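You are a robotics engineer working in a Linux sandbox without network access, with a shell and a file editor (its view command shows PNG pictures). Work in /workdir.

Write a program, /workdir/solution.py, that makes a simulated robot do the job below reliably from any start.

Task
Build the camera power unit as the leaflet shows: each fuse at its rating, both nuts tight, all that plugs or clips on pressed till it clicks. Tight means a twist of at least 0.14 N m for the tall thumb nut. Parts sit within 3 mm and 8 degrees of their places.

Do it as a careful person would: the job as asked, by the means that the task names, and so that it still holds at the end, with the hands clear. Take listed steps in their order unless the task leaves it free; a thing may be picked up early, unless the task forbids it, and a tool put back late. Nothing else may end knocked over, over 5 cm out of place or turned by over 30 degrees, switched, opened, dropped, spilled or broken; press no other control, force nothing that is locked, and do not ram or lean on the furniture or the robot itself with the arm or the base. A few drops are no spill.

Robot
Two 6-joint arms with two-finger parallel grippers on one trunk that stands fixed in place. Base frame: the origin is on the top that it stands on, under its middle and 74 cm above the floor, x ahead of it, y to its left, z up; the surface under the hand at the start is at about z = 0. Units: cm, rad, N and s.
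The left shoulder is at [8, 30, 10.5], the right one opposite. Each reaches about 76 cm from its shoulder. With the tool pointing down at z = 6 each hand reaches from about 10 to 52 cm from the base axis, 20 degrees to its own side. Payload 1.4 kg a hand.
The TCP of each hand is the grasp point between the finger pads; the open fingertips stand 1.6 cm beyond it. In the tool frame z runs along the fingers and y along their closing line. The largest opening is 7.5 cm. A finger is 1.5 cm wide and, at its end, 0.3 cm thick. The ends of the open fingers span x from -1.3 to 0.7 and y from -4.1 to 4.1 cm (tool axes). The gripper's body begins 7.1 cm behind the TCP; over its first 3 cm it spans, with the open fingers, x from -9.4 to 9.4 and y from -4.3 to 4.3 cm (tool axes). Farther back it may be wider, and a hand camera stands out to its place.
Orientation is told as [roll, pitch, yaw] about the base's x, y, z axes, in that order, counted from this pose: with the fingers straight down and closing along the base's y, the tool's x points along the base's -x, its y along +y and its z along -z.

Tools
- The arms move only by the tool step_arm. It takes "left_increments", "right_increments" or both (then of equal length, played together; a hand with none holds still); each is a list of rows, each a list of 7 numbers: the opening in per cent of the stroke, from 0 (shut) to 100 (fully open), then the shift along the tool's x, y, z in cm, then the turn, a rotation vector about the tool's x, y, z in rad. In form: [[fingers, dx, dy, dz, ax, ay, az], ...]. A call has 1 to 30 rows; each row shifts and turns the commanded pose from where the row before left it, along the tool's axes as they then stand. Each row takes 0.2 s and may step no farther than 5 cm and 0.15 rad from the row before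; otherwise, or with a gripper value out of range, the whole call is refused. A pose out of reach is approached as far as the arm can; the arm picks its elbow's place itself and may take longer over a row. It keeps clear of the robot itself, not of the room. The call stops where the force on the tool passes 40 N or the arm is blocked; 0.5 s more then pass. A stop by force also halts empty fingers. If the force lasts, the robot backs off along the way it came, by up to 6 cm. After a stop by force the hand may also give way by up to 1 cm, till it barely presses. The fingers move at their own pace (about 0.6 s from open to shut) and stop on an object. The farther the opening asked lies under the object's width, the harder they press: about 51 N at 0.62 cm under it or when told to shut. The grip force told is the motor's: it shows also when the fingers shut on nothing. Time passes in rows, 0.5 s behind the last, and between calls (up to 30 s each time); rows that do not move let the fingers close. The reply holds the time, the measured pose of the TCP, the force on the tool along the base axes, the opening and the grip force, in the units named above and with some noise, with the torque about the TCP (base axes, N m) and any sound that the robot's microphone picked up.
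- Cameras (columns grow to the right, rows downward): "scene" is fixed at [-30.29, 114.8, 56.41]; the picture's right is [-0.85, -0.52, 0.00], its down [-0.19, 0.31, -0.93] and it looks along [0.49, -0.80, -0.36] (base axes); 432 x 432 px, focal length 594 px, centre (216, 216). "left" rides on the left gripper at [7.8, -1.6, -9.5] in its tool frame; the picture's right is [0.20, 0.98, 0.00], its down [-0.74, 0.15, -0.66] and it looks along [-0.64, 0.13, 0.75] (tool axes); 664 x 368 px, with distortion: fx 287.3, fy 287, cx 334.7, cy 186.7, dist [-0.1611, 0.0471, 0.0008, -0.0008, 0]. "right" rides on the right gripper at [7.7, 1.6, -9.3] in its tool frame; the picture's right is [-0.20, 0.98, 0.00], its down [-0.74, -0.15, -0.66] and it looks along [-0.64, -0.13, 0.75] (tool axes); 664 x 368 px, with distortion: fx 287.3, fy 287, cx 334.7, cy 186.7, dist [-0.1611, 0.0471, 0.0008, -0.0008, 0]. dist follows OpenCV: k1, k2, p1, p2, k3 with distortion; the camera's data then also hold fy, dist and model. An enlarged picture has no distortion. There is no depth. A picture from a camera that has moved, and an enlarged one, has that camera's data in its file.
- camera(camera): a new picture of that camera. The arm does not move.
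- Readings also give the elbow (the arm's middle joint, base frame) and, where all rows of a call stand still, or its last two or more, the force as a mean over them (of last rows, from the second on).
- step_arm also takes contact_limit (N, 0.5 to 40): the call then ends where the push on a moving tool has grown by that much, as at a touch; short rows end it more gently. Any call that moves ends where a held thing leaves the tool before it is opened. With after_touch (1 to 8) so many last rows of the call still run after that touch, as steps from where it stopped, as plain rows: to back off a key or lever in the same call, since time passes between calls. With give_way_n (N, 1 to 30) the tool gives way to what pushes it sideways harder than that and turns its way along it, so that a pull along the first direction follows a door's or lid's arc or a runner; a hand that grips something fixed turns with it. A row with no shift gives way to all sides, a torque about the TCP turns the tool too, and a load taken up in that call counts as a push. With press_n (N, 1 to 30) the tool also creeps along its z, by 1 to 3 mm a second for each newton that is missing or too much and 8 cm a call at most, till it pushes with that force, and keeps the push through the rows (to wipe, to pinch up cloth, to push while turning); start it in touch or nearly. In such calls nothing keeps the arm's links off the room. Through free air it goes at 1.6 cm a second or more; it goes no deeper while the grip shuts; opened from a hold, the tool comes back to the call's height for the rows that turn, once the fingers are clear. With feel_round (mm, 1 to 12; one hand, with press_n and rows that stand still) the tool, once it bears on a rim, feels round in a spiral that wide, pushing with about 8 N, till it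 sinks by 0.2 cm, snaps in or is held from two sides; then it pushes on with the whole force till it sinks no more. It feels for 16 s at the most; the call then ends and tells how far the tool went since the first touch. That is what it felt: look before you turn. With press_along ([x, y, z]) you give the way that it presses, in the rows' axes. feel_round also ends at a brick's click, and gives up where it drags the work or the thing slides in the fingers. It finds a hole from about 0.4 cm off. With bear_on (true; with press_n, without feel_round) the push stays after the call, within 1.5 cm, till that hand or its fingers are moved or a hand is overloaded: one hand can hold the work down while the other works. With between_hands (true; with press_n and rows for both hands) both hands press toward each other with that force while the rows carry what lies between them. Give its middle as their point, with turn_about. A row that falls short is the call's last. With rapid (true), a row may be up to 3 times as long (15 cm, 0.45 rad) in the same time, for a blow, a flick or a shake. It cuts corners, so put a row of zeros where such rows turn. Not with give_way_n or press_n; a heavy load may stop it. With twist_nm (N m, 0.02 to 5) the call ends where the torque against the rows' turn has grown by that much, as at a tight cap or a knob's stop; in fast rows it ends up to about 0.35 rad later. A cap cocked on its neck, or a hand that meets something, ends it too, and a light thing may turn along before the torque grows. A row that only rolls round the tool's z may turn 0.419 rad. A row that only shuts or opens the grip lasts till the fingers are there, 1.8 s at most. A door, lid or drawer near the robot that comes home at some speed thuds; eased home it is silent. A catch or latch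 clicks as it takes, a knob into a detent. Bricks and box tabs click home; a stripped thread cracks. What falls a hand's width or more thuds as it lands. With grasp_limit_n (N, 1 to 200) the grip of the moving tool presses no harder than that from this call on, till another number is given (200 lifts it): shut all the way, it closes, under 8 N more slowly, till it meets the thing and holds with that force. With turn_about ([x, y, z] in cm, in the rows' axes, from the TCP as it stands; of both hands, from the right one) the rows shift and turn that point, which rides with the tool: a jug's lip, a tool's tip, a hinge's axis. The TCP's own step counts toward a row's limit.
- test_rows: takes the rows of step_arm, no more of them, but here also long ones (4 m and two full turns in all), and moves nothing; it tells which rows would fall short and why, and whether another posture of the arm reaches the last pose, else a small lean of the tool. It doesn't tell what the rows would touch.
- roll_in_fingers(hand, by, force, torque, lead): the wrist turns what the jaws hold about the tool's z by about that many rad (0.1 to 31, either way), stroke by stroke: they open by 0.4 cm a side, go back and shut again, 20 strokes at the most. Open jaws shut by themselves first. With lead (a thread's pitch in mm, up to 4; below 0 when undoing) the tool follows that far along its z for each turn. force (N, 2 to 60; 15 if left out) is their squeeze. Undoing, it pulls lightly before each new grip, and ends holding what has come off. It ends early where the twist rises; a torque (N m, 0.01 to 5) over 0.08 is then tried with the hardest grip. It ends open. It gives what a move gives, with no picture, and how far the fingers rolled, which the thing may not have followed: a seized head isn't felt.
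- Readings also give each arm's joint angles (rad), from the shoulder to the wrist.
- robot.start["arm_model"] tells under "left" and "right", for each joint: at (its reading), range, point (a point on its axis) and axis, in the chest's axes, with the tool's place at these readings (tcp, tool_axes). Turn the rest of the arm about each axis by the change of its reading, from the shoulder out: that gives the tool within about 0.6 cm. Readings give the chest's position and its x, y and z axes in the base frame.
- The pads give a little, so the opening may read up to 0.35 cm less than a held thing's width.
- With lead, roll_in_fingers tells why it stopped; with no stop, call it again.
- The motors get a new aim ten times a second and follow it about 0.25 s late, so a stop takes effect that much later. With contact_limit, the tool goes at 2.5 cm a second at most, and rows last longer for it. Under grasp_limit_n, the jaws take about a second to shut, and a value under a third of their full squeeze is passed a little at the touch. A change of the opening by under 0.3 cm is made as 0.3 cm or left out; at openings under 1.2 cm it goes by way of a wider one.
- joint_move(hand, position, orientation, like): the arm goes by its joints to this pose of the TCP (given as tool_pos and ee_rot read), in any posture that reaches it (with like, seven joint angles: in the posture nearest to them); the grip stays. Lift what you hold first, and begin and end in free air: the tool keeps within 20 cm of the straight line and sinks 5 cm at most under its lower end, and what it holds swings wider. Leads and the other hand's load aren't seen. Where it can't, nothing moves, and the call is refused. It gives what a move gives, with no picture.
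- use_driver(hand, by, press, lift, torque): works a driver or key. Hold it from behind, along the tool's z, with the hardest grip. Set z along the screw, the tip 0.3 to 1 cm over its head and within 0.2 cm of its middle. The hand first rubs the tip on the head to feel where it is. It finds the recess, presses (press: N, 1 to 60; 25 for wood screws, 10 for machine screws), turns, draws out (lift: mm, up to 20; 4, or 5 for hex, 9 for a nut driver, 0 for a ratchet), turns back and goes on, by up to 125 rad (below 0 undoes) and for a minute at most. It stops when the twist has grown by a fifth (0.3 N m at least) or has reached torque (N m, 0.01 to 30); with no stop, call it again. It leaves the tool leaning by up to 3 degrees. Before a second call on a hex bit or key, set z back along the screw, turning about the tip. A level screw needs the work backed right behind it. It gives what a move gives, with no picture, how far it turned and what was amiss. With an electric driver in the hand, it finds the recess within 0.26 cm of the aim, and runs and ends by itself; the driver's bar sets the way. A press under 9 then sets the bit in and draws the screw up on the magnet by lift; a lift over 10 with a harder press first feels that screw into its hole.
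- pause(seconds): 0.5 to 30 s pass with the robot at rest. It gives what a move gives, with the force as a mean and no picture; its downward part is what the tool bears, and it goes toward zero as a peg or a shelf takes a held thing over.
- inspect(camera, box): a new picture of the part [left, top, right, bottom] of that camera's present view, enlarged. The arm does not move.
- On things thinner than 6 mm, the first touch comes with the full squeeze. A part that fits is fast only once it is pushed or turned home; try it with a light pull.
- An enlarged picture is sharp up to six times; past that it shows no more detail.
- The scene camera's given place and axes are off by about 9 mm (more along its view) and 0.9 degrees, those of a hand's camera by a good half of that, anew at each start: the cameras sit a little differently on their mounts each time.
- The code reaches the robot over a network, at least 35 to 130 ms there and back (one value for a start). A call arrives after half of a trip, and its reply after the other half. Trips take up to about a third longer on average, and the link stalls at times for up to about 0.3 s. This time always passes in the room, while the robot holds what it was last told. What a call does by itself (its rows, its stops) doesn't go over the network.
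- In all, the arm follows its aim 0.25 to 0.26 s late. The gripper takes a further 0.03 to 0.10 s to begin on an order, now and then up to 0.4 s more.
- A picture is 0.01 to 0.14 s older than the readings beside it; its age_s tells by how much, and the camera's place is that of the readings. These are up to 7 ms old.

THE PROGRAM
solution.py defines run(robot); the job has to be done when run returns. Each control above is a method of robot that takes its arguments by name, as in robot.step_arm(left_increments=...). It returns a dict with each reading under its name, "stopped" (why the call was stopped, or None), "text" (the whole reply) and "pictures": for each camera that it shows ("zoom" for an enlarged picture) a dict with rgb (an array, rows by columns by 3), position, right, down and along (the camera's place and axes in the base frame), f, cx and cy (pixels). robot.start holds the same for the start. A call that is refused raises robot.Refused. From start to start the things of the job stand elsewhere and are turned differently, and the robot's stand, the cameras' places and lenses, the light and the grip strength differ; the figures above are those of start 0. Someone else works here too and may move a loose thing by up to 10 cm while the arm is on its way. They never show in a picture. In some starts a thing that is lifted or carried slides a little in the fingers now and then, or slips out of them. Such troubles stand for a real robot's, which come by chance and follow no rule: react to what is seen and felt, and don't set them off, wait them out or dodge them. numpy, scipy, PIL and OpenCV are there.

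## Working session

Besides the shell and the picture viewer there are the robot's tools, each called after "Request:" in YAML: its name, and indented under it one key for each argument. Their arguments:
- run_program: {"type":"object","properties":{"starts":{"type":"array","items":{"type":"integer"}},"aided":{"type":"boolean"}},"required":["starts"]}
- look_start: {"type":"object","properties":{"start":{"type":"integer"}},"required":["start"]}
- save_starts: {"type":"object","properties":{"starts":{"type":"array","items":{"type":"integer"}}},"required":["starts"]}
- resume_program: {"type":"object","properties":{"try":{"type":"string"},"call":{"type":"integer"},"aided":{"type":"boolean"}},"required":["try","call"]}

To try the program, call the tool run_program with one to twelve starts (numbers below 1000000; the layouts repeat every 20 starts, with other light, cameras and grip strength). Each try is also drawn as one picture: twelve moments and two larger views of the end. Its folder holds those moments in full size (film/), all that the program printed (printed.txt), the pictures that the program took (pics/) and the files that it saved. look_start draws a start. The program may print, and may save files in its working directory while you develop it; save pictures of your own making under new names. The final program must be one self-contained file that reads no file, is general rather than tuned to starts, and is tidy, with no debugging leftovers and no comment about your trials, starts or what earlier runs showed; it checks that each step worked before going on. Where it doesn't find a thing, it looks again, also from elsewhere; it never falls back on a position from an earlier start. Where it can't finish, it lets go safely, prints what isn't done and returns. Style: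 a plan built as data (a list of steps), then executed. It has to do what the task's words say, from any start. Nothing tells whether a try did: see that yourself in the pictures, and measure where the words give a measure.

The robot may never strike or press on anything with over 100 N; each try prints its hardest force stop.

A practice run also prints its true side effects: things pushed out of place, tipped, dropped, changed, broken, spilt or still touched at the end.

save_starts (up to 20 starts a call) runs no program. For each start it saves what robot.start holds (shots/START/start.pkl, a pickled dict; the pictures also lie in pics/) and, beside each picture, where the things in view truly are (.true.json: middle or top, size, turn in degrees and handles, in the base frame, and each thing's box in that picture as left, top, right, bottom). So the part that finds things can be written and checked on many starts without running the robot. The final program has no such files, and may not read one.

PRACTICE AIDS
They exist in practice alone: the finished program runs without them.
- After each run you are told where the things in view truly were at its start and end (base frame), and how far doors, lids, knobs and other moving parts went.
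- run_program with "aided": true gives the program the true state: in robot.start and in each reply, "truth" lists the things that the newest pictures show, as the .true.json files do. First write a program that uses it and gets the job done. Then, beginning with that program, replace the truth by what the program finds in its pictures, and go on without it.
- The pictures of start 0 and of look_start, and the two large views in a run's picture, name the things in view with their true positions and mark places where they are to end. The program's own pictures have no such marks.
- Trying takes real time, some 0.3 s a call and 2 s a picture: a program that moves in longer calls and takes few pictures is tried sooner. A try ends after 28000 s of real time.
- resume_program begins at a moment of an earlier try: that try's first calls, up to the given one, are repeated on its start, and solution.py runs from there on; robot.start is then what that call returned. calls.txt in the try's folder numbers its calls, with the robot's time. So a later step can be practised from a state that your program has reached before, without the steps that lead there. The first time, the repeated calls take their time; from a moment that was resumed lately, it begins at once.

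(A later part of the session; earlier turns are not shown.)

```bash
cd /workdir; cat src/h_grasp.py src/c_parts.py
```

```text
# ======================================================================== grasps, and chains of them

HANDOVER_COST = 4.0
HOVER, NUT_WIDTH, STROKE_STEP, TO_CAMERA = 2.5, 2.2, math.pi / 24, unit([7.8, 0, -10.5])
PAD = np.array([(x, z) for z in np.arange(-1.1, 1.6, 0.09) for x in np.arange(-2.5, 1, 0.09)
                if np.interp(z, (-1.16, 1.6), (-2.5, -0.53)) < x < np.interp(z, (-1.16, 1.6), (0.9, 0.7))])


class Grasps:
    """The ways to hold a kind of part: tool poses in its frame, each with its width and a cost for a poor hold."""

    def __init__(self, kind):
        found = [self.on_faces(kind, *grip) for grip in kind.grips]
        self.tools, self.widths, self.costs = (np.concatenate(x) for x in zip(*found))
        self.costs += 8 * np.maximum(self.tools[:, 2, :3] @ TO_CAMERA - 0.85, 0) * (kind.fastening == "thread")

    @staticmethod
    def on_faces(kind, low, high, axis):
        centre, half, closing = (low + high) / 2, (high - low) / 2, np.eye(3)[axis]
        tools = []
        for sign, bearing in itertools.product((1, -1), np.arange(48) * math.pi / 24):
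            z = rot(closing * bearing) @ np.roll(closing, 1)
            turn = np.c_[np.cross(sign * closing, z), sign * closing, z]
            wide, _, deep = half @ np.abs(turn)
            aside = np.linspace(-0.7, 0.7, 5) * min(wide, 1.2) if wide < 4 else np.linspace(-4.5, 4.5, 7)
            depths = np.arange(0.35, min(2 * deep + 0.3, 3.4), 0.11 + 0.06 * min(deep, 3)) - deep
            tools += [pose(turn, centre + turn @ (x, 0, depth - 1.6)) for x in aside for depth in depths]
        tools, width = np.array(tools), 2 * half[axis]
        pad = carried(tools, np.insert(PAD, 1, 0, 1))
        touch = (np.abs(pad - centre) <= half).all(2)
        count = touch.sum(1) + 1e-6
        middle = (pad * touch[..., None]).sum(1) / count[:, None]
        radius = np.sqrt((((pad - middle[:, None]) ** 2).sum(2) * touch).sum(1) / count)
        lever = np.linalg.norm((middle - kind.body.middle * Z)[:, :2], axis=1)
        costs = 0.35 / np.maximum(radius, 0.05) + 0.5 * lever / (0.5 + kind.body.radius / 2)
        keep = radius > 0.17
        hand_at_work = np.vstack([hand_points(width + 0.6), Body(finger_pieces(width + 0.6, FINGER[:2])).outline(0.2)])
        for i in np.array_split(np.flatnonzero(keep), 8):
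            keep[i] = kind.body.clearance(carried(tools[i], hand_at_work).reshape(-1, 3), 0.3).reshape(len(i), -1).min(1) > 0.15
        return tools[keep], np.full(keep.sum(), width), costs[keep]


grasps = functools.lru_cache(None)(Grasps)


def open_gap(width, taking):
    """How far the fingers stand apart before they take a part, or after they let it go."""
    return min(width + (1.1 if taking else 0.6), STROKE)


def way_out(tools):
    """The steepest direction in which the open fingers slide off a part."""
    closing = tools[..., :3, 1]
    return unit(Z - closing * closing[..., 2:])


def fitting(relief, tools, points, levels):
    """For each of many tool poses, whether these points of the hand keep clear."""
    tools, points, fits = np.float32(tools), np.float32(points), np.ones(len(tools), bool)
    for share in (slice(0, None, 16), slice(2, None, 4), slice(None)):
        for some in np.array_split(np.flatnonzero(fits), fits.sum() * len(points[share]) // 60000 + 1):
            fits[some] = relief.clear(carried(tools[some], points[share]), levels[share])
    return fits


def strain(arm, tools, widths, relief, taking, rise, watched=None):
    """A cost for each tool pose at a part: high where the arm or the hand has little room, or its camera a poor view of
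    the watched place; infinite where it cannot be."""
    costs, steep = np.full(len(tools), np.inf), tools[:, 2, :3] @ TO_CAMERA
    i = np.flatnonzero((tools[:, 2, 2] < -0.3) & (np.abs(tools[:, 2, 1]) < 0.75))
    for width in np.unique(widths[i]):
        some = i[widths[i] == width]
        some = some[fitting(relief, tools[some], hand_points(open_gap(width, False))[::12], HAND_LEVELS[::12])]
        over = tools[some].copy()
        over[:, :3, 3] += rise * way_out(over)
        q = arm.linkage.joints(np.array([tools[some], over]))
        spare = np.minimum(q - arm.low, arm.high - q).min((0, 2))
        some, q, spare = some[spare > 0.05], q[0, spare > 0.05], spare[spare > 0.05]
        fits = fitting(relief, tools[some], hand_points(open_gap(width, False)), HAND_LEVELS)
        fits[fits] = relief.clear(carried(tools[some[fits]], hand_points(width)[HAND_LEVELS < 2]), 0)
        some, spare, (cameras, joints) = some[fits], spare[fits], arm.linkage.shape(q[fits])
        cost = 0.05 / spare + 0.5 * (1 + tools[some, 2, 2]) + 1.5 * np.maximum(0.45 - steep[some], 0)
        if watched is not None:
            cost += 3.0 * ~relief.in_sight(cameras[:, :3, 3] + taking * HOVER * Z, watched)
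        fits = relief.clear(arm.link_points(joints), -1) & arm.clear_of_itself(cameras, joints)
        some = some[fits]
        costs[some] = cost[fits]
        for more, cramped in enumerate((0.85, 0.24, 0.12)):
            fits = fitting(relief, tools[some], hand_points(open_gap(width, taking)), HAND_LEVELS + more)
            costs[some[~fits]] += cramped
            some = some[fits]
    return costs


class Stop:
    """A pose where a part is taken or let go, with the cost of each grasp there for each arm.

    From a pose that is tipped about an axis, the part falls onto the stop that is given as then.
    """

    def __init__(self, arms, part, at, taking=True, sunk=False, risk=0.0, then=None, axis=None):
        kind, ways = part.kind, grasps(part.kind)
        self.at, self.choices, self.sunk, self.risk, self.then, self.costs, self.turns = at, at @ kind.alike, sunk, risk, then or self, {}, {}
        tools, widths = (self.choices[:, None] @ ways.tools).reshape(-1, 4, 4), np.tile(ways.widths, len(kind.alike))
        some = np.flatnonzero(np.abs(tools[:, :3, 1] @ axis) > 0.9) if then else slice(None)
        relief, watched = arms[0].scene.relief(part), apply(at, part.body.middle)
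        watched[2] = max(relief.height(watched, 4) + 0.2, watched[2] * taking)
        for arm in arms:
            costs = np.full((len(kind.alike), len(ways.tools)), np.inf)
            costs.ravel()[some] = strain(arm, tools[some], widths[some], relief, taking, max(HOVER, sunk * kind.entry + 1), watched)
            self.costs[arm], self.turns[arm] = costs.min(0), costs.argmin(0)

    def pose(self, arm, grasp):
        return self.choices[self.turns[arm][grasp]]

    def tipped(self, part):
        """The stops at which the part stands on one of its edges and falls onto this one."""
        corners = apply(self.at, part.body.corners)
        for axis in (sign * axis for axis in self.at[:3, :3].T for sign in (1, -1) if abs(axis[2]) < 0.1):
            turn = spin(axis * min(0.4, 0.6 * math.atan2(np.ptp(corners @ np.cross(axis, Z)), np.ptp(corners[:, 2]))))
            edge = corners[apply(turn, corners)[:, 2].argmin()]
            yield Stop(list(self.costs), part, shift(edge) @ turn @ shift(-edge) @ self.at, False, risk=0.8, then=self, axis=axis)


class Hold:
    """One leg of a part's way: the arm, the part's pose in its hand, the poses where it takes it and lets it go, and how it then falls."""

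    def __init__(self, arm, part, grasp, start, goal, sunk=False, falls=EYE):
        ways = grasps(part.kind)
        self.arm, self.part, self.start, self.goal, self.sunk, self.falls = arm, part, start, goal, sunk, falls
        self.at, self.width, self.support = inv(ways.tools[grasp]), ways.widths[grasp], 0.0
        self.similar = np.einsum("kij,ij->k", ways.tools[:, :3, :3], ways.tools[grasp, :3, :3]) > 2.85


def awkwardness(arm, places):
    """How far places are from the distance at which an arm works best."""
    return np.abs(np.linalg.norm((places - arm.linkage.foot[:3, 3])[:, :2], axis=1) - 27)


def spots(arms, part, near):
    """Free, flat places to put a part down on its way: one for each arm and one for both."""
    relief, reach = arms[0].scene.relief(part), part.body.radius + 0.7
    grid = np.stack(np.meshgrid(np.arange(-19, 15.0), np.arange(-34, 35.0), [0.0]), -1).reshape(-1, 3)
    around = np.array([r * spin(Z * a)[:3, 0] for r in np.arange(0, reach + 0.3, 0.3) for a in np.arange(24) * math.pi / 12])
    heights = relief.height(grid[:, None] + around)
    grid[:, 2] = heights[:, 0]
    grid = grid[(np.ptp(heights, axis=1) < 0.05) & (grid[:, 2] < BOARD_TOP + 0.1)]
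    clutter = sum(np.minimum(relief.height(grid, level) - grid[:, 2], 5) for level in (-2, -1))
    off = [awkwardness(arm, grid) for arm in arms]
    return [grid[np.argmin(clutter + 0.3 * o + 0.04 * np.linalg.norm(grid - near, axis=1))] for o in (*off, np.max(off, 0))]


def lying_poses(part, place, yaws):
    """The poses in which a part lies steadily at a place."""
    turns = (yaws @ part.kind.rests[:part.kind.steady, None]).reshape(-1, 3, 3)
    found = [pose(turn, place) @ shift(-part.body.middle) for turn in turns]
    return [shift(Z * (place[2] - apply(at, part.body.corners)[:, 2].min())) @ at for at in found]


def lying_stops(arms, part):
    yaws = YAWS[::3] if len(part.kind.alike) == 1 else YAWS[:18:3]
    return [Stop(near, part, at) for place, near in zip(spots(arms, part, part.middle), ([arms[0]], [arms[1]], arms))
            for at in lying_poses(part, place, yaws)]


def plan_holds(arms, part, seat):
    """The cheapest chain of holds that brings a part from where it lies to its seat; empty if there is none."""
    ways = grasps(part.kind)
    first, last = Stop(arms, part, part.at), Stop(arms, part, seat, taking=False, sunk=True)
    if not any(np.isfinite(costs).any() for costs in first.costs.values()):
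        return []
    chains = {first: (0.0, [])}

    def extend(stops):
        """Add one more hold to the chains; gives the cost of the best one that ends in the seat."""
        for arm in arms:
            known = [stop for stop in chains if arm in stop.costs and stop is not last]
            table = np.array([chains[stop][0] + stop.costs[arm] for stop in known])
            taken = table.min(0) + ways.costs + part.shunned + 1
            for stop in (stop for stop in stops + [last] if arm in stop.costs):
                total = taken + stop.costs[arm] + stop.risk
                grasp = total.argmin()
                if total[grasp] < chains.get(stop.then, (np.inf,))[0]:
                    source = known[table[:, grasp].argmin()]
                    hold = Hold(arm, part, grasp, source.pose(arm, grasp), stop.pose(arm, grasp), stop.sunk, stop.then.at @ inv(stop.at))
                    chains[stop.then] = total[grasp], chains[source][1] + [hold]
        return chains.get(last, (np.inf,))[0]

    one_hold = 1.3 + ways.costs.min()
    if extend([]) > 2 * one_hold + 0.3:
        lying = lying_stops(arms, part)
        stops = lying + [Stop(arms, part, at, sunk=True, risk=0.8) for at in arms[0].scene.vacant_holders(part)]
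        if min(extend(stops) for _ in range(4)) > 3 * one_hold + 2:
            stops += [tipped for stop in lying[::2] for tipped in stop.tipped(part)]
            for _ in range(4):
                extend(stops)
    note("plan", part.name, last in chains and (round(chains[last][0], 2), [(h.arm.side[0], h.sunk, *(round(float((p @ inv(h.at))[2, :3] @ TO_CAMERA), 2) for p in (h.start, h.goal))) for h in chains[last][1]]))
    best = chains.get(last, (np.inf, []))
    if best[0] > 2 * one_hold + HANDOVER_COST:
        best = min(best, plan_handover(arms, part, first, last), key=lambda plan: plan[0])
        note("   with handover", round(best[0], 2), len(best[1]))
    return best[1]


def grasp_pairs(part, give_costs, take_costs):
    """Pairs of grasps that leave each other room, and the taker a view of the part; each after its cost."""
    ways = grasps(part.kind)
    give, take = (np.argsort(costs + RANDOM.uniform(0, 2, len(costs)))[:min(np.isfinite(costs).sum(), most)]
                  for costs, most in ((give_costs, 80), (take_costs, 200)))
    gaps = [open_gap(width, True) for width in ways.widths[take]]
    points = np.array([apply(tool, hand_points(gap)[::2]) for tool, gap in zip(ways.tools[take], gaps)])
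    for a in give if len(take) else ():
        giver, undo, room = hand(round(open_gap(ways.widths[a], False), 1)), inv(ways.tools[a]), np.full(len(take), 1.0)
        for taker_back, giver_back in ((0, 0), (1.5, 0), (3.5, 0), (0, 1.5), (0, 3.5)):
            fits = room > 0.25
            placed = apply(undo, points[fits] - taker_back * ways.tools[take[fits], None, :3, 2]) + giver_back * Z
            room[fits] = np.minimum(room[fits], giver.clearance(placed.reshape(-1, 3), 1.0).reshape(placed.shape[:2]).min(1))
        costs = give_costs[a] + take_costs[take] + np.where(room > 0.25, 2 * (1 - room), np.inf)
        for k in np.argsort(costs)[:min((room > 0.25).sum(), 4)]:
            eye = apply(undo @ ways.tools[take[k]], 12 * TO_CAMERA - 4 * Z)
            rays = apply(undo, part.kind.points) - eye
            hidden = np.mean(giver.cast(eye, unit(rays))[0] < np.linalg.norm(rays, axis=1))
            yield costs[k] + 4 * hidden ** 2, a, take[k]


def plan_handover(arms, part, first, last):
    """Two holds that meet in the air, and their cost."""
    ways, relief = grasps(part.kind), arms[0].scene.relief(part)
    pairs = [(*pair, giver, taker) for giver, taker in itertools.permutations(arms)
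             for pair in grasp_pairs(part, first.costs[giver] + ways.costs + part.shunned, last.costs[taker] + ways.costs)]
    for cost, a, b, giver, taker in sorted(pairs, key=lambda pair: pair[0])[:60]:
        meetings = poses(Rotation.random(4000, RANDOM).as_matrix(), RANDOM.uniform((-14, -10, 10), (2, 10, 22), (4000, 3)))
        tools = [(arm, meetings @ ways.tools[grasp] @ shift(-back * Z)) for arm, grasp in ((giver, a), (taker, b)) for back in (0, 5)]
        q = [arm.linkage.joints(tool) for arm, tool in tools]
        spare = np.min([np.minimum(some - arm.low, arm.high - some).min(1) for (arm, _), some in zip(tools, q)], 0)
        for i in np.argsort(-spare)[:min((spare > 0.2).sum(), 20)]:
            links = [arm.link_points(arm.linkage.shape(some[i, None])[1])[0] for (arm, _), some in zip(tools, q)]
            points = np.vstack([apply(tool[i], hand_points(4)) for _, tool in tools])
            if points[:, 2].min() > 9 and relief.clear(points - 2 * Z, -2) and relief.clear(np.vstack(links), -1) \
                    and np.linalg.norm(links[0][:, None] - links[2], axis=2).min() > 16:
                return cost + HANDOVER_COST, [Hold(giver, part, a, first.pose(giver, a), meetings[i], None),
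                                              Hold(taker, part, b, meetings[i], last.pose(taker, b), True)]
    return np.inf, []


def plan_shove(arms, part):
    """The arm, the pose of its shut fingers and their way, to shove a part to where it has more room."""
    scene, points, lengths = arms[0].scene, apply(part.at, part.kind.points), np.arange(0, 5.1, 0.25)
    under, over, shoves = scene.relief(part), scene.relief(), []
    for heading in YAWS[:, :, 0]:
        moved = points + lengths[:, None, None] * heading
        ground = under.height(moved)
        bump = np.maximum(ground - moved[..., 2], 0).max(1)
        clutter = np.mean([np.minimum(under.height(moved, level) - ground.min(1, keepdims=True), 2) for level in (5, 6, 7)], (0, 2))
        clutter += 0.02 * lengths + 9 * (np.maximum.accumulate(bump) > bump[0] + 0.06) + 9 * (lengths < 1)
        clutter += 0.06 * np.min([awkwardness(arm, moved.mean(1)) for arm in arms], 0)
        behind = part.middle + heading * (((points - part.middle) @ heading).min() - 0.55)
        behind[2] = max(under.height(behind, 4) + 0.1, points[:, 2].min()) + 0.1
        if behind[2] < points[:, 2].max() - 0.25 and clutter.min() < 9:
            shoves.append((clutter.min() + RANDOM.uniform(0, 0.1 * part.misses), behind, heading, lengths[clutter.argmin()] + 0.3))
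    for cost, tip, heading, length in sorted(shoves, key=lambda shove: shove[0]):
        facing = [rot(Z * (math.atan2(heading[1], heading[0]) + yaw)) for yaw in np.arange(-9, 9) * math.pi / 9 if abs(math.cos(yaw)) < 0.6]
        turns = np.array([turn @ rot(Y * lean) @ rot(X * cant) @ TOOL_DOWN
                          for turn in facing for lean in (0, -0.25, 0.25, -0.5, 0.5) for cant in (0, -0.3, 0.3)])
        tools = poses(turns, tip + Z * 0.6 * np.abs(turns[:, 2, :1]) - turns @ FINGERTIP)
        stages = [(over, 0.3 * Z)] + [(under, share * length * heading + 0.2 * Z) for share in (0.3, 0.65, 1)]
        costs = {arm: sum(strain(arm, shift(by) @ tools, np.full(len(tools), -0.5), relief, False, HOVER) for relief, by in stages)
                 + 8 * np.abs(turns[:, 2, 0]) for arm in arms}
        arm = min(costs, key=lambda arm: costs[arm].min())
        if np.isfinite(costs[arm].min()):
            note("shove", part.name, part.middle, round(cost, 2), heading * length, arm.side)
            return arm, tools[costs[arm].argmin()], heading * length
    raise Trouble("there is no room to grip it or to shove it")


def plan_stroke(arms, part, seat):
    """The arm and the tool poses of the longest clockwise turn about a nut in its seat."""
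    yaws, strokes = np.array([spin(-Z * k * STROKE_STEP) for k in range(48)]), []
    for arm, lean in itertools.product(arms, np.arange(-5, 6) * 0.13):
        turn = rot(Y * lean) @ TOOL_DOWN
        tip = Z * (part.body.high[2] - 0.8 + 0.55 * abs(lean)) + 0.25 * turn[:, 2] * (1, 1, 0)
        tools = seat @ yaws @ pose(turn, tip - turn @ FINGERTIP)
        fits = np.isfinite(strain(arm, tools, np.full(48, NUT_WIDTH + 0.6), arm.scene.relief(part), True, HOVER))
        runs = np.array([np.argmin(np.r_[np.roll(fits, -k), False]) for k in range(48)])
        count = min(runs.max(), 26)
        strokes.append((count - 8 * abs(lean), arm, np.roll(tools, -runs.argmax() - (runs.max() - count) // 2, 0)[:count]))
    _, arm, tools = max(strokes, key=lambda stroke: stroke[0])
    if len(tools) < 6:
        raise Trouble("there is no room to turn it")
    return arm, tools
# ======================================================================== the parts
# Each is given as it stands in the unit: x away from the robot, z up from the face that it rests on there.

BRASS, YELLOW, LEMON, BLUE, RED = (170, 130, 40), (240, 200, 47), (250, 235, 90), (75, 128, 228), (215, 68, 66)
ORANGE, PURPLE, GREY, INK, ZINC = (250, 152, 75), (146, 88, 215), (168, 172, 180), (66, 66, 70), (200, 200, 205)
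TILTS = np.array([rot(Z * yaw) @ turn_onto(up, Z) for up in spiral(100) for yaw in np.arange(24) * math.pi / 12])


class Kind:
    """A kind of part.

    grips: boxes (x, y, z from, z to) with the axes that the fingers may close along;
    rests, perches: its directions that point up when it lies steadily, or just lies;
    turns: how often it repeats in a turn about its z;
    holders: where it can be stood on the job board; entry: how far it sinks from first touch to its seat;
    rest: how much of that takes a firm push;
    telltale: the side whose marks tell it from its twin, the pose with the same outline;
    paint: the colour to look out for, if it is not that of its first piece.
    """

    def __init__(self, pieces, grips, rests, perches=(), turns=1, holders=(), entry=0.0, rest=0.0, squeeze=200,
                 fastening="click", telltale=None, paint=None):
        self.body, self.entry, self.rest, self.squeeze, self.fastening = Body(pieces), entry, rest, squeeze, fastening
        self.grips = [(np.array([-x / 2, -y / 2, z0]), np.array([x / 2, y / 2, z1]), axis)
                      for (x, y, z0, z1), axes in grips for axis in axes]
        self.rests, self.steady = np.array([turn_onto(unit(up), Z) for up in (*rests, *perches)]), len(rests)
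        self.alike = np.array([spin(Z * 2 * math.pi * k / turns) for k in range(turns)])
        self.holders = [shift(at) @ spin(Z * yaw) for at in holders for yaw in (0, math.pi)[:1 + (turns == 1)]]
        self.points, self.telltale, self.paint = self.body.outline(0.4), telltale, np.array(paint or pieces[0].colour, float)
        self.twin = spin(Z * math.pi) if turns == 1 else shift(Z * self.body.high[2]) @ spin(Y * math.pi)
        self.ups = (self.alike[:, None, :3, :3] @ self.rests[:, 2, :, None]).reshape(-1, 3)

    def lean(self, at):
        """By how much poses lean from the nearest way in which the part lies on flat ground."""
        return np.arccos(np.minimum((at[..., 2, :3] @ self.ups.T).max(-1), 1))


def plug(colour, dx, dy, key, length):
    def outline(x, y, cut):
        return np.array([(x, y), (x, -y), (cut - x, -y), (-x, cut - y), (-x, y - cut), (cut - x, y)])

    full, tip = outline(dx / 2, dy / 2, key), outline(dx / 2 - 0.087, dy / 2 - 0.087, key - 0.05)
    return loft(colour, (full, 0), (full, 0.12 - length), (tip, -length))


def fuse(colour):
    blades = [loft(STEEL, (rect(0.14, 0.53, 0, y), 0), (rect(0.14, 0.53, 0, y), -0.56), (rect(0.04, 0.46, 0, y), -0.68))
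              for y in (0.47, -0.47)]
    return Kind([prism(colour, rect(0.5, 1.84), 0, 1.04, 0.06), prism(colour, rect(0.555, 1.9), 1.04, 1.24, 0.05), *blades],
                [((0.52, 1.87, 0, 1.24), (0, 1)), ((0.3, 1.4, -0.68, 1.24), (2,))], (X, -X), (-Z, Y, -Y), 2,
                [(-0.5, y, 1.635) for y in HOLDER_Y], 0.68, 0.5)


FUSES = {2: fuse(GREY), 3: fuse(PURPLE), 5: fuse(ORANGE), 10: fuse(RED)}
MODULE = Kind([prism(ZINC, rect(5.09, 7.88), 0, 2.8, 0.08), patch(LEMON, rect(1.607, 6.78, -1.264), 2, 2.8),
               *(piece for side in (1, -1) for piece in (prism(ZINC, rect(1.77, 2.02, 1.22, side * 4.95), 0, 0.2),
                                                         patch(INK, ring(0.305, 1.2, side * 5.1, 12), 2, 0.2)))],
              [((5.09, 3, 0.4, 2.8), (0,))], (Z,), entry=STUD_TOP - FLOOR_TOP, fastening=None, telltale=Z, paint=LEMON)
NUT = Kind([prism(BRASS, ring(1.118, n=24), 2.78, 3.9, 0.06), prism(BRASS, ring(0.582), 0, 2.78, 0.04),
            patch(INK, ring(0.33, n=12), 2, 0)],
           [((2.2, 0.3, 2.75, 3.9), (0,))], ((1, 0, 0.193),), (Z, -Z), 24, [(x, 17, BOARD_TOP) for x in (6.5, 12.5)], 1.15,
           fastening="thread")
RELAY = Kind([prism(BLUE, rect(2.744, 2.075), 0.5, 3.41, 0.08), prism(INK, rect(2.8, 2.143), 0, 0.5, 0.04),
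              plug(INK, 2.22, 1.625, 0.415, 0.6), patch(ORANGE, rect(0.504, 1.218, -0.914), 2, 3.41)],
             [((2.75, 2.08, 0.6, 3.41), (0, 1))], (X, -X, Y, -Y, -Z), (Z,), 1, [(-1, -18.5, 1.585)], 0.6, 0.4, telltale=Z)
BUZZER = Kind([prism(INK, ring(1.05, n=24), 0, 1.304, 0.1), patch(GREY, ring(0.205, n=12), 2, 1.304),
               loft(ZINC, (ring(0.397), 0), (ring(0.397), -0.64), (ring(0.318), -0.725))],
              [((2.1, 0.3, 0, 1.3), (0,))], (-Z,), (X, Z), 24, [(-1, -25, 1.695)], 0.72, 0.35)
TAMPER = Kind([prism(RED, rect(1.193, 2.8), 0, 1.5, 0.08), prism(STEEL, rect(0.408, 2.2, 0, -0.206), 1.5, 1.613),
               plug(INK, 0.818, 1.829, 0.328, 0.708)],
              [((1.193, 2.8, 0, 1.5), (0, 1)), ((0.7, 1.7, -0.708, 1.613), (2,))], (X, -X), (Y, -Y, Z), 1, [(-1, -31.5, 1.695)], 0.7, 0.15, telltale=Z)
GUARD = Kind([prism(YELLOW, rect(1.47, 13), 2.57, 2.87, 0.05), *walls(YELLOW, rect(1.47, 13), rect(0.95, 12.45), 0, 2.57, 0.001),
              patch((90, 72, 15), rect(0.95, 12.45), 2, 0)],
             [((1.47, 12, 0, 2.87), (0, 2))], (X, -X, Z), (-Z,), 2, entry=2.43, rest=0.15, squeeze=40, telltale=-Z)
TERMINAL = Kind([prism(GREEN, rect(1.24, 1.64), 0, 1.5, 0.07), plug(GREEN, 0.793, 1.504, 0.311, 0.796),
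                 *(patch(INK, rect(0.495, 0.336, 0.084, y), 2, 1.5) for y in (-0.502, 0, 0.502)),
                 *(patch(INK, ring(0.17, y, 0.65, 8), 0, -0.62) for y in (-0.502, 0, 0.502))],
                [((1.24, 1.64, 0, 1.5), (0, 1)), ((0.7, 1.4, -0.796, 1.5), (2,))], (X, -X, Y, -Y), (Z, -Z), 1, [(-6.5, y, 1.793) for y in HOLDER_Y], 0.8, 0.15,
                telltale=-X)
BATTERY = Kind([prism(BLACK, rect(9.7, 4.265), 0, 5.173, 0.1),
                *(patch(colour, rect(0.884, 0.884, 3.9, y), 2, 5.173) for colour, y in ((RED, 1.24), (ZINC, -1.24))),
                *(patch(colour, rect(8.09, z1 - z0, 0, (z0 + z1) / 2), 1, y) for y in (2.133, -2.133)
                  for colour, z0, z1 in ((WHITE, 0.871, 3.587), ((60, 95, 200), 3.587, 4.455)))],
               [((3, 4.265, 2, 5.173), (1,))], (Z,), (Y, -Y), entry=1.0, fastening=None, telltale=Z)
CLIP = Kind([prism(WHITE, rect(2.36, 5.1), 0, 0.424, 0.08),
             *(loft(WHITE, (rect(2.4, 0.36, 0, side * 2.385), 0), (rect(2.4, 0.36, 0, side * 2.385), -4.08),
                    (rect(2.4, 0.235, 0, side * 2.447), -4.3)) for side in (1, -1))],
            [((2.4, 5.13, -1.8, 0.424), (1,))], (X, -X), (Y, -Y, Z, -Z), 2, entry=4.3, rest=0.2, squeeze=40)
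```

```bash
cd /workdir; cat src/g_scene.py src/i_look.py
```

```text
# ======================================================================== what is known of the scene

GROUND = [(BENCH, EYE), (TABLE, EYE)]
YAWS = np.array([rot(Z * yaw) for yaw in np.arange(36) * math.pi / 18])
LIKELY, SURE, CLEAR = 0.7, 0.95, 1.15


class Part:
    """One of the things of the job; at is None while it is lost or in a hand, and sure once it was seen from close by."""

    def __init__(self, name, kind):
        self.name, self.kind, self.body = name, kind, kind.body
        self.at, self.sure, self.seated, self.pressed = None, False, False, False
        self.last_seen, self.misses, self.shunned = None, 0, 0.0

    @property
    def middle(self):
        return apply(self.at, self.body.middle)


class Scene:
    def __init__(self, parts):
        self.parts, self.scenery, self.reliefs = parts, [(SCENERY, EYE)], {}
        self.bare, self.fixed = Relief([(BENCH, EYE)]), Relief([(BENCH, EYE), (SCENERY, EYE)])
        self.unknown, self.mistaken, self.clicks = 7.0, [], 0

    def listen(self, reply):
        """Count the clicks that the robot hears."""
        self.clicks += bool(re.search("heard.*(snap|click)", reply["text"]))
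        return reply

    def loose(self, name):
        return next(part for part in self.parts if part.name == name and not part.seated)

    def solids(self, without=None):
        return [(part.body, part.at) for part in self.parts if part.at is not None and part is not without]

    def relief(self, without=None, below=None):
        """The heights of all that is in the way, or of the parts on what is given as below."""
        solids, below = self.solids(without), below or self.fixed
        key = below, b"".join(at.tobytes() for _, at in solids)
        if key not in self.reliefs:
            self.reliefs = dict(list(self.reliefs.items())[-3:] + [(key, Relief(solids, below))])
        return self.reliefs[key]

    @staticmethod
    def hovering(part, at, relief):
        """How far a part at this pose is over what could bear it."""
        points = apply(at, part.kind.points)
        points -= 0.2 * unit((points - apply(at, part.body.middle)) * (1, 1, 0) + 1e-9)
        return float((points[:, 2] - relief.height(points)).min())

    def recognise(self, part, views, place, reach, seeds=()):
        """The poses that a part near this place may have, each with its merit, the best first."""
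        kind, body, relief = part.kind, part.body, self.relief(part, self.bare)
        clues = [Clues(view, body, place, reach, GROUND + self.solids(part)) for view in views]
        held = [at for at in kind.holders if norm((apply(at, body.middle) - place)[:2]) < reach + 0.5]
        tilts = TILTS[kind.lean(TILTS) < 0.15 + 2 / body.radius]
        turns = np.vstack([(YAWS[:, None] @ kind.rests).reshape(-1, 3, 3), tilts[::1 + 4 * (len(kind.alike) > 2)]])
        found = []
        for merit, at in guesses(clues, body, turns, place, reach, relief, [*held, *seeds], kind.alike):
            if not any(self.same(kind, at, other, 0.4, 0.25) for other in held):
                merit -= 0.08 * (kind.lean(at) > 0.17) + 0.15 * np.clip(abs(self.hovering(part, at, relief)) - 0.3, 0, 2)
                merit -= 0.15 * (apply(at, body.corners)[:, 2].min() > WALL_TOP)
            merit -= 0.6 * (self.other_colour(part, at, views) or self.fixed.height(apply(at, body.middle)) > 8)
            found.append((merit, at))
        return sorted(found, key=lambda f: -f[0])

    def weigh(self, part, at, views):
        """The mean merit of a pose, bettered in each view on its own, and the pose as the last view has it."""
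        merits, around = [], GROUND + self.solids(part)
        for view in views:
            clues = Clues(view, part.body, apply(at, part.body.middle), 0.5, around)
            clues.soften(0.06 + 0.02 * part.body.radius)
            merit, rough = improve([clues], part.body, at, 0.12, 0.04)
            found = fit([view], part.body, rough, spread_of(rough, 0.1, 0.04, part.body.middle), around)
            merits.append(0.5 * merit + 1.6 * found.support)
        return np.mean(merits) - 0.6 * self.other_colour(part, at, views), found.at

    def contest(self, part, at, view):
        """How clearly the paint in a view speaks for a pose (1) or for its twin (-1)."""
        outline = view.project(apply(at, part.body.corners))
        grid = np.stack(np.meshgrid(*np.linspace(outline.min(0), outline.max(0), 110).T), -1)
        pixels, others = grid.reshape(-1, 2), GROUND + self.solids(part) + view.own
        (_, _, mine, which), (_, _, twins, which_else) = (cast([(part.body, p), *others], view.eye, view.rays(pixels))
                                                          for p in (at, at @ part.kind.twin))
        differ = (which == 0) & (which_else == 0) & (np.abs(mine - twins).sum(1) > 40) & view.holds(pixels)
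        differ = cv2.erode(np.uint8(differ).reshape(110, 110), np.ones((3, 3))).ravel() > 0
        seen = view.colours(pixels)[differ] if differ.any() else mine[differ]
        return (paint_likeness(seen, mine[differ]) - paint_likeness(seen, twins[differ])).sum() / (differ.sum() + 40)

    def settled(self, part, at, eye, respin=True):
        """A pose as seen from an eye, put right where the part evidently stands in a holder or lies flat."""
        kind, middle = part.kind, apply(at, part.body.middle)
        if len(kind.alike) > 2 and respin:
            level = np.cross(at[:3, 2], Z) if abs(at[2, 2]) < 0.98 else X
            at = at @ spin(Z * math.atan2(level @ at[:3, 1], level @ at[:3, 0]))
        up = at[:3, :3] @ kind.ups[np.argmax(kind.ups @ at[2, :3])]
        if up[2] > 0.997:
            at = shift(middle) @ pose(turn_onto(up, Z)) @ shift(-middle) @ at
        sight, relief = (eye - middle) / max(eye[2] - middle[2], 1), self.relief(part, self.bare)
        tried = [shift(up * sight) @ at for up in sorted(np.arange(-0.8, 0.81, 0.1) / norm(sight), key=abs)]
        for other in tried:
            over = [other[2, 3] - holder[2, 3] for holder in kind.holders if self.same(kind, other, holder, 0.4, 0.3)]
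            over = over[0] if over else self.hovering(part, other, relief)
            if abs(over) < 0.11:
                return shift(-over * sight) @ other
        return at

    @staticmethod
    def other_colour(part, at, views):
        """Whether a fuse at this pose has the colour of another rating."""
        if part.kind not in FUSES.values():
            return False
        points = apply(at, spiral(40) * (0.1, 0.8, 0.45) + 0.62 * Z)
        seen = np.vstack([view.colours(view.project(points)) for view in views])
        return part.kind is not max(FUSES.values(), key=lambda kind: paint_likeness(seen, kind.paint).mean() * (np.ptp(kind.paint) + 30))

    @staticmethod
    def same(kind, a, b, along, about):
        """Whether two poses of a part differ by no more than that, as far as its shape tells."""
        turns = np.einsum("kij,ij->k", (a @ kind.alike)[:, :3, :3], b[:3, :3])
        slack = about + (math.pi / 24 if len(kind.alike) > 2 else 0)
        return turns.max() > 1 + 2 * math.cos(slack) and norm(apply(a, kind.body.middle) - apply(b, kind.body.middle)) < along

    def oddities(self, view):
        """At half a view's size: its rays and colours, where it should show the ground, and how odd that looks."""
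        pixels = np.stack(np.meshgrid(*(np.arange(0, n - 1, 2) + 0.5 for n in view.size)), -1)
        shape, seen, rays = pixels.shape[:2], view.colours(pixels, 0.6), view.rays(pixels.reshape(-1, 2))
        reach, normal, colour, which = cast(GROUND + self.scenery + view.own, view.eye, rays)
        ground = ((which >= 0) & (which < 2) & view.holds(pixels.reshape(-1, 2))).reshape(shape)
        look = np.float32(np.c_[colour / 60, normal, np.log(np.minimum(reach, 99)) * 5]).reshape(*shape, -1)
        plain = grown(cv2.morphologyEx(look, cv2.MORPH_GRADIENT, np.ones((3, 3))).max(2), 1) < 0.4
        change = np.linalg.norm(cv2.morphologyEx(seen, cv2.MORPH_GRADIENT, np.ones((3, 3))), axis=2) / (30 + np.linalg.norm(seen, axis=2))
        odd = np.maximum(1 - as_expected(seen, colour.reshape(seen.shape), normal.reshape(seen.shape)), np.clip(change / 0.15 - 0.6, 0, 0.7) * plain)
        return rays, seen, grown(~ground, 2) == 0, odd

    @staticmethod
    def remoteness(places):
        """From 0 on the job board to 1 well away from it."""
        return np.clip(np.maximum(BENCH.low - places, places - BENCH.high)[..., :2].max(-1) / 10, 0, 1)

    def candidates(self, part, views, count):
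        """Places where the views agree on something of a part's paint that is not known yet."""
        cell, body = 0.3, part.body
        grid = np.stack(np.meshgrid(np.arange(-31, 23, cell), np.arange(-48, 48, cell), [0.0]), -1)[:, :, 0]
        ground = cv2.erode(self.bare.height(grid), np.ones((7, 7)))
        within = (self.fixed.height(grid, 5) < self.bare.height(grid, 5) + 0.5) & ((((grid[..., :2] - (-4, 0)) / (27, 48)) ** 4).sum(2) < 1)
        levels = [z for z in (0.4, 0.9, 1.6, 2.6, 4.6) if 0.65 * np.min(body.high - body.low) < z < np.ptp(body.corners[:, 2]) + 0.8]
        grid = np.array([grid + (ground + z)[..., None] * Z for z in levels]).reshape(-1, *grid.shape[1:])
        total, weight = np.zeros(grid.shape[:2]), np.full(grid.shape[:2], 0.7)
        for view in views:
            rays, seen, shown, odd = view.oddities = view.oddities or self.oddities(view)
            shown = shown & (grown(cast(self.solids(), view.eye, rays)[3].reshape(shown.shape) >= 0, 1) == 0)
            pixels = np.float32(view.project(grid) / 2 - 0.25)
            shown = cv2.remap(np.uint8(shown), pixels, None, cv2.INTER_NEAREST) * (np.linalg.norm(grid - view.eye, axis=2) < 45)
            total += shown * cv2.remap(np.float32(paint_likeness(seen, part.kind.paint) * odd) ** 0.5, pixels, None, cv2.INTER_LINEAR)
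            weight += shown
        scores = ((total / weight) ** 3).reshape(len(levels), *ground.shape) * within * (1 - 0.6 * self.remoteness(grid[:len(ground)]))
        score = cv2.GaussianBlur(np.float32(scores.max(0)), (0, 0), 0.45 * body.radius / cell)
        grid = grid[:len(score)]
        for place in (place for kind, place in self.mistaken if kind is part.kind):
            score[np.linalg.norm((grid - place)[..., :2], axis=2) < 0.3 + body.radius] *= 0.25
        peaks = (score == grown(score, int(0.7 * body.radius / cell))) & (score > max(0.1 * score.max(), 0.002))
        return grid[peaks][np.argsort(-score[peaks])[:count]]

    def vacant_holders(self, part):
        return [at for at in part.kind.holders
                if all(body.clearance(apply(inv(other) @ at, part.kind.points)).min() > 0 for body, other in self.solids(part))]

    def best_views(self, views, place, radius, count=3):
        """Those of the views that show a place best."""
        ball, rated = place + 0.7 * radius * spiral(16) * (1, 1, 0.3), []
        for view in views:
            reach = cast(self.scenery + view.own + [(BENCH, EYE)], view.eye, unit(ball - view.eye))[0]
            shown = view.holds(view.project(ball)) & (reach > norm(place - view.eye) - radius - 0.5)
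            if shown.mean() > 0.55:
                rated.append((shown.mean() ** 2 * view.f / norm(place - view.eye), view))
        return [view for _, view in sorted(rated, key=lambda r: -r[0])[:count]]

    def suspects(self, part, views, count):
        """The poses that some views suggest for a lost part, each with its merit, the best first."""
        places, found = list(self.candidates(part, views, count)), []
        places[1:1] = [place for place in (apply(at, part.body.middle) for at in self.vacant_holders(part) if at[0, 0] > 0)
                       if sum(kind is part.kind and norm(place - other) < 0.6 for kind, other in self.mistaken) < 2]
        for place in places:
            best = self.best_views(views, place, part.body.radius, 2)
            if best and max([merit for merit, _ in found], default=0) < CLEAR:
                merit, at = self.recognise(part, best, place, 0.4 + 0.55 * part.body.radius)[0]
                middle = apply(at, part.body.middle)
                merit -= 0.3 * (norm((middle - place)[:2]) > 0.5 + 0.65 * part.body.radius) + 0.15 * self.remoteness(middle)
                merit -= 0.15 * sum(kind is part.kind and norm((middle - other)[:2]) < part.body.radius for kind, other in self.mistaken)
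                found.append((merit, at))
                note("  suspect", part.name, place, len(best), round(found[-1][0], 2))
        return sorted(found, key=lambda f: -f[0])


def note(*things):
    print(*things)


def keep(view, part, at, tag):
    KEPT.append((view, part, at, tag))


KEPT = []


def said(reply):
    return " | ".join(line for line in reply["text"].split("\n") if not line.startswith(("left_", "right_", "time_s", "chest")) and "joints allow" not in line and "stops so far" not in line)
# ======================================================================== getting to know the scene


def all_parts():
    """The things of the job, those first that are the hardest to mistake."""
    kinds = [("fuse guard", GUARD), ("battery", BATTERY), ("relay", RELAY), *[("terminal block", TERMINAL)] * 4,
             *[("thumb nut", NUT)] * 2, ("supply module", MODULE), ("tamper contact", TAMPER), ("buzzer", BUZZER),
             *[(f"{amps} A fuse", FUSES[amps]) for amps in (3, 10, 5)], ("battery clip", CLIP), ("2 A fuse", FUSES[2])]
    return [Part(name, kind) for name, kind in kinds]


class Lookout:
    """The two arms as the eyes of the job."""

    def __init__(self, robot):
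        self.robot, self.scene = robot, Scene(all_parts())
        self.arms = left, right = Arm(robot, self.scene, "left"), Arm(robot, self.scene, "right")
        left.other, right.other = right, left

    def get_bearings(self):
        for arm in self.arms:
            self.find_chassis(arm)
        for arm in self.arms:
            self.make_room(arm)
            self.tour(arm, np.array([(-4, 3, PCB_TOP), (3, -3, PCB_TOP)]), 3, 3)
            if not any(arm.find_fingers() for _ in range(3)):
                raise Trouble(f"the {arm.side} fingers were not seen")
        base = nudged(self.arms[0].linkage.foot, self.arms[0].linkage.errors[:6]) @ inv(self.arms[0].foot)
        self.scene.scenery.append((TRUNK, base))
        self.scene.fixed.add(TRUNK, base)
        self.scene.reliefs.clear()

    def find_chassis(self, arm):
        """From postures that are safe wherever it stands."""
        inward = -np.sign(arm.foot[1, 3])
        turns = np.array([rot((x, y, z)) for x in (-0.1, 0, 0.1) for y in (-0.1, 0, 0.1) for z in (-0.15, 0, 0.15)])
        for x, y, yaw in ((23, 16, 0.7), (20, 15, 0.4), (26, 17, 1.0), (19, 18, 0.8)):
            goal = backward(inv(arm.foot) @ pose(tool_turn(0, -0.1, inward * yaw), (x, -inward * y, 17)))
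            if not arm.follow(forward(np.linspace(backward(arm.aim), goal, 12)[1:])[0]):
                continue
            view = arm.look()
            guess = guesses([Clues(view, CHASSIS, CHASSIS.middle, 11, [])], CHASSIS, turns, CHASSIS.middle, 11, Relief([]))[0][1]
            off = view.on_level(view.project(apply(guess, CHASSIS.middle)), CHASSIS.middle[2]) - CHASSIS.middle
            arm.expose(view.moved(shift(-off)))
            sight = turn_onto(Z, unit(view.eye))
            starts = [EYE, EYE, EYE, *[shift(-off) @ guess] * 2]
            found = max((fit([view], BENCH, at, spread_of(at, (0.45, 0.45, 1.3), 0.05, CHASSIS.middle, sight), [(TABLE, EYE)], 500)
                         for at in starts), key=lambda f: f.support)
            note("chassis", arm.side, off, round(found.support, 2), step_between(EYE, found.at))
            if found.support > 0.27:
                arm.linkage.foot = shift(-off) @ arm.linkage.foot
                arm.linkage.learn(view.q, view.moved(inv(found.at)).at, found.spread)
                return
        raise Trouble("the chassis was not found")

    @staticmethod
    def make_room(arm):
        """Park the other arm, high up and swung outward."""
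        other = arm.other
        parked = np.array([0.45 * np.sign(other.foot[1, 3]), -0.25, 1.25, 1.35, 0, 0])
        if other.stride(other.q, parked) > 3:
            other.travel(parked)

    @staticmethod
    def tour(arm, targets, times, most, near=20, far=29):
        """Views from a few postures, in which each target shows so many times."""
        q, cameras, shown = arm.vantages(targets, near, far)
        wanted, fresh, views = np.full(len(targets), float(times)), np.ones(len(q)), []
        for _ in range(most):
            gain = shown @ wanted ** 2 / len(targets) * fresh
            if len(q) == 0 or gain.max() < 0.01:
                break
            best = np.argmax(gain / (150 + arm.stride(q, arm.q)))
            fresh *= np.clip(np.linalg.norm(cameras[:, :3, 3] - cameras[best, :3, 3], axis=1) / 12, 0, 1)
            try:
                arm.travel(q[best])
            except Trouble:
                continue
            view = arm.look()
            if arm.anchor(view) or len(arm.linkage.sightings) > 3:
                wanted = np.maximum(wanted - shown[best], 0)
                views.append(view)
        return views

    def survey(self, around=None):
        """Views of the room round a place, or of all the room that parts may lie in."""
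        targets = np.array([(x, y, 0.0) for x in range(-24, 19, 3) for y in range(-45, 46, 3)])
        targets[:, 2] = self.scene.bare.height(targets)
        targets = targets[self.scene.fixed.height(targets, 5) < 4]
        if around is None:
            shares = [(arm, targets[targets[:, 1] * arm.foot[1, 3] >= 0], 8) for arm in self.arms[::-1]]
        else:
            shares = [(self.by_nearness(around)[0], targets[np.argsort(np.linalg.norm(targets - around, axis=1))[:45]], 4)]
        views = []
        for arm, targets, most in shares:
            self.make_room(arm)
            views += self.tour(arm, targets, 2, most)
        return views

    def take_stock(self):
        """Find all parts, so that the arms can keep clear of them."""
        views, doubtful = self.survey(), []
        note("survey", len(views), views)
        for part in self.scene.parts:
            merit, at = (self.scene.suspects(part, views, 4) or [(0, None)])[0]
            part.at = at if merit > 0.7 * LIKELY else None
            doubtful += [part] * int(merit < CLEAR)
            note("stock", part.name, round(merit, 2), None if at is None else apply(at, part.body.middle))
        for part in doubtful:
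            with contextlib.suppress(Trouble):
                self.locate(part, 2)
        self.scene.unknown = 0.0

    def by_nearness(self, place):
        return sorted(self.arms, key=lambda arm: norm(arm.linkage.foot[:3, 3] - place))

    def close_ups(self, place, radius, faces=lambda: [Z]):
        """Enlarged views of a place, each from another side, and if possible onto one of the faces."""
        for arm in self.by_nearness(place):
            top = place + Z * max(self.scene.relief().height(place) - place[2], 0)
            self.make_room(arm)
            q, cameras, shown = arm.vantages(top[None], 12 + radius, 19 + radius, 5000)
            q, sides = q[shown[:, 0]], unit(cameras[shown[:, 0], :3, 3] - place)
            novelty = 1 - 0.5 * np.abs(sides[:, 2] - 0.8)
            for _ in range(min(len(q), 6)):
                facing = np.clip((sides @ np.transpose(faces())).max(1), 0.15, 0.6)
                best = np.argmax(novelty * facing / (100 + arm.stride(q, arm.q)))
                novelty *= np.clip(np.linalg.norm(sides - sides[best], axis=1), 0, 1)
                try:
                    arm.travel(q[best])
                except Trouble:
                    continue
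                arm.anchor(arm.look())
                yield arm.look(place, radius)

    def examine(self, part, guess):
        """Look from close by whether a part lies about there, and how. True if it does."""
        scene, kind, body = self.scene, part.kind, part.body
        part.at, place, reach = guess, apply(guess, body.middle), 0.4 + 0.25 * body.radius
        views, ranking, votes, marked = [], [(0, guess)], [], kind.telltale is not None

        def telltales():
            return [(ranking[0][1] @ turn)[:3, :3] @ kind.telltale for turn in (EYE, kind.twin)] if marked else [Z]

        def side(a, b):
            """1 if two poses are the same, -1 if they are twins."""
            return int(scene.same(kind, a, b, 1, 0.5)) - int(marked and scene.same(kind, a @ kind.twin, b, 1, 0.5))

        for view in itertools.islice(self.close_ups(place, body.radius + reach, telltales), 4):
            views.append(view)
            found = scene.recognise(part, [view], place, reach, [guess])
            rivals = [at for _, at in distinct(found[:3] + ranking[:3], kind.alike, 4)]
            ranking = distinct([scene.weigh(part, at, views) for at in rivals + [rivals[0] @ kind.twin] * marked], kind.alike, 4)
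            merit, best = ranking[0]
            lead = merit - max([m for m, at in ranking if not side(best, at)], default=0)
            if marked:
                votes.append((best, scene.contest(part, best, view)))
            vote = sum(side(best, at) * v for at, v in votes) + 0.5 * sum(merit - m for m, at in ranking if side(best, at) < 0)
            note("examine", part.name, [round(m, 2) for m, _ in found[:3]], [round(m, 2) for m, _ in ranking], round(lead, 2), round(vote, 2))
            keep(view, part, best, "examine")
            if merit < 0.6 * SURE and len(views) > 1 or merit > SURE and lead * len(views) > 0.12 and abs(vote) >= 0.3 * marked:
                break
        part.sure = ranking[0][0] > 0.9 * SURE
        part.at = scene.settled(part, best @ kind.twin if vote < 0 else best, views[-1].eye) if part.sure else None
        part.last_seen = place
        scene.mistaken += [] if part.sure else [(kind, place)]
        return part.sure

    def read_ratings(self):
        """The rating that is printed beside each fuse holder."""
        evidence = np.zeros((len(ROW_Y), len(FUSES)))
        orders = np.array(list(itertools.permutations(range(len(FUSES)))))
        for view in self.close_ups(np.array([LABEL_X, np.mean(ROW_Y), PCB_TOP]), 6.5):
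            matches = np.array([label_matches(view, y, FUSES) for y in ROW_Y])
            evidence += matches * (matches.max(1, keepdims=True) > 0.8)
            totals = evidence[np.arange(len(ROW_Y)), orders].sum(1)
            note("ratings", matches.ravel(), np.diff(np.sort(totals))[-1])
            if np.diff(np.sort(totals))[-1] > 0.08:
                return [list(FUSES)[i] for i in orders[totals.argmax()]]
        raise Trouble("the ratings on the circuit board could not be read")

    def locate(self, part, searches=6):
        """Make sure where and how a part lies; if it is lost, look for it near by and all over, in turn."""
        if part.sure or part.at is not None and self.examine(part, part.at):
            return
        unknown, self.scene.unknown = self.scene.unknown, max(self.scene.unknown, min(1 + part.body.radius, 7))
        try:
            for search in range(searches):
                views = self.survey(None if search % 2 else part.last_seen)
                if any(merit > 0.6 * LIKELY and self.examine(part, at) for merit, at in self.scene.suspects(part, views, 5)[:3]):
                    return
        finally:
            self.scene.unknown = unknown
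            self.scene.mistaken = [(kind, place) for kind, place in self.scene.mistaken if kind is not part.kind]
        raise Trouble(f"the {part.name} was not found")
```

```bash
cd /workdir; cat dev/t_full.py dev/t1.py dev/t_run.py dev/win.sh; ls runs/ | tail -8; ls runs/026*
```

```text
exec_=None
NAMES={'supply module':MODULE,'standby block battery':BATTERY,'purple blade fuse':FUSES[3],'red blade fuse':FUSES[10],'grey blade fuse':FUSES[2],'orange blade fuse':FUSES[5],
 'terminal block':TERMINAL,'fuse guard':GUARD,'plug-in relay':RELAY,'round buzzer':BUZZER,'tamper contact':TAMPER,'tall thumb nut':NUT,'battery clip':CLIP}
class Spy:
    def __init__(s,robot):
        s.r=robot;s.start=robot.start;s.Refused=robot.Refused;s.things=[];s.now=[];s.n=0;s.add(robot.start)
    def add(s,reply):
        if reply.get('truth'): s.now=reply['truth']
        for t in reply.get('truth') or []:
            c=np.array(t.get('centre',t.get('top',[0,0,0])))
            s.things=[u for u in s.things if u['name']!=t['name'] or (t['name'] in('terminal block','tall thumb nut') and norm(np.array(u['centre'])-c)>0.5)]+[t]
    def __getattr__(s,name):
        def call(**k):
            r=getattr(s.r,name)(**k);s.n+=1;s.add(r);return r
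        return call
def to_bench(w):
    off=np.mean([nudged(a.linkage.foot,a.linkage.errors[:6])@inv(a.foot) for a in w.arms],0)[:3,3]
    return np.array([min((-26.5,-31.5,-36.5),key=lambda x:abs(x-off[0])),min((2,-3,-8),key=lambda x:abs(x-off[1])),0])
_keep=keep
def keep(view,part,at,tag):
    w=ROBOT[0];T=[t for t in w.robot.now if NAMES.get(t['name']) is part.kind]
    if T:
        e=[apply(at,part.body.middle)-np.array(t['centre'])-to_bench(w) for t in T];k=np.argmin(np.linalg.norm(e,axis=1))
        if norm(e[k])>0.3: note('   OFF',tag,e[k],'tilt',T[k].get('tilt'))
    _keep(view,part,at,tag);KEPT[-1]['rgb']=cv2.imencode('.jpg',KEPT[-1]['rgb'],[1,88])[1]
_note=note
def note(*a):
    if a[0]=='survey': EXTRA.setdefault('survey',[pack(v,'survey') for v in a[2]]);a=a[:2]
    _note(*a)
EXTRA={}
def run(robot):
    spy=Spy(robot);w=Worker(spy);ROBOT.append(w);w.limit=time.time()+1500;summary=[]
    try:
        w.get_bearings();w.take_stock();EXTRA.update(stock=[p.at for p in w.scene.parts],truth=list(spy.things),off=to_bench(w))
        for p in w.scene.parts:
            e=[norm(p.middle-np.array(t['centre'])-to_bench(w)) for t in spy.things if NAMES.get(t['name']) is p.kind and p.at is not None]
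            if min(e,default=9)>0.8: note('STOCK wrong',p.name,None if p.at is None else p.middle);summary.append('stock:'+p.name)
        plan=make_plan(w.read_ratings())
        for i,step in enumerate(plan):
            if i in SKIP: continue
            part=w.scene.loose(step.part);note('=====',step.part,'call',spy.n);w.limit=time.time()+LIMIT;t=time.time()
            try: w.bring(part,shift(step.seat));note('OK',step.part,part.misses,round(time.time()-t));summary+=[f'{step.part}*{part.misses}']*(part.misses>0)
            except Exception as e:
                note('FAILED',step.part,e if isinstance(e,(Trouble,TimeoutError)) else traceback.format_exc()[-700:]);part.seated=True;w.recover()
                if any(a.load for a in w.arms) or time.time()-T0>TOTAL: break
        w.withdraw();note('DONE',*summary,'cpu',round(time.process_time()))
    except Exception: note('FAILED',traceback.format_exc()[-700:])
    finally: dump(w,EXTRA)
_loc=Worker.locate
def locate(self,part,*a):
    if time.time()>self.limit: raise TimeoutError('limit')
    _loc(self,part,*a)
Worker.locate=locate
_screw=Worker.screw_down
Worker.screw_down=lambda s,part,seat: _screw(s,part,seat) if SCREW(s) else None
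SKIP=();LIMIT=700;TOTAL=4500;SCREW=lambda w: False
import pickle,time,traceback
np.set_printoptions(precision=2,suppress=True,linewidth=200)
SAY=print;LOG=open('log.txt','w')
def print(*a,**k): note('PRINT',*a)
T0=time.time();ROBOT=[]
def note(*things):
    t=max(a.reply['time_s'] for a in ROBOT[0].arms) if ROBOT else 0
    line=' '.join(map(str,(f'[{t:4.0f} {time.time()-T0:4.0f}]',*things))).replace('np.float64','')
    LOG.write(re.sub(r'  +',' ',line)+'\n');LOG.flush()
    if things[0] in('DONE','FAILED'): SAY(line)
def pack(v,tag):
    d={k:x for k,x in v.__dict__.items() if k not in('arm','own','found','rgb','valid','oddities')}
    d.update(side=v.arm.side,tag=tag,rgb=np.clip(v.rgb*0.8,0,255).astype('u1'),valid=np.packbits(v.valid),gap=getattr(v,'gap',v.arm.gap),hand=v.own[0][1] if v.own else None,others=[at for _,at in v.own[1:]])
    return d
def keep(view,part,at,tag):
    d=pack(view,tag);d.update(name=part.name,part_at=at,time=max(a.reply['time_s'] for a in ROBOT[0].arms));KEPT.append(d)
def dump(w,extra={}):
    pickle.dump(dict(V=KEPT,**extra,parts=[(p.name,p.at) for p in w.scene.parts],
        link={a.side:a.linkage.__dict__ for a in w.arms}),open('views.pkl','wb'))
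#!/bin/bash
# win.sh RUN START t0 t1 [grep -v pattern]
sed -E 's/^\[ *([0-9]+) +([0-9]+)\]/\1/' /workdir/runs/$1_start$2/log.txt | awk -v a=$3 -v b=$4 '$1>=a && $1<=b' | grep -v "${5:-anchor\|suspect\|in hand}" | sed -E 's/\(([-0-9.]+)\)/\1/g; s/-0\.([] ])/0\1/g; s/0\.([] ])/0\1/g; s/([^0-9])0\.([0-9])/\1.\2/g; s/ \]/]/g' | cut -c1-${W:-125}
024_start1
024_start2
025_start3
025_start4
026_start222
026_start223
026_start231
026_start232
runs/026_start222:
calls.txt
film
film.png
log.txt
pics
printed.txt
solution.py
views.pkl

runs/026_start223:
calls.txt
film
film.png
log.txt
pics
printed.txt
solution.py
views.pkl

runs/026_start231:
calls.txt
film
film.png
log.txt
pics
printed.txt
solution.py
views.pkl

runs/026_start232:
calls.txt
film
film.png
log.txt
pics
printed.txt
solution.py
views.pkl
```

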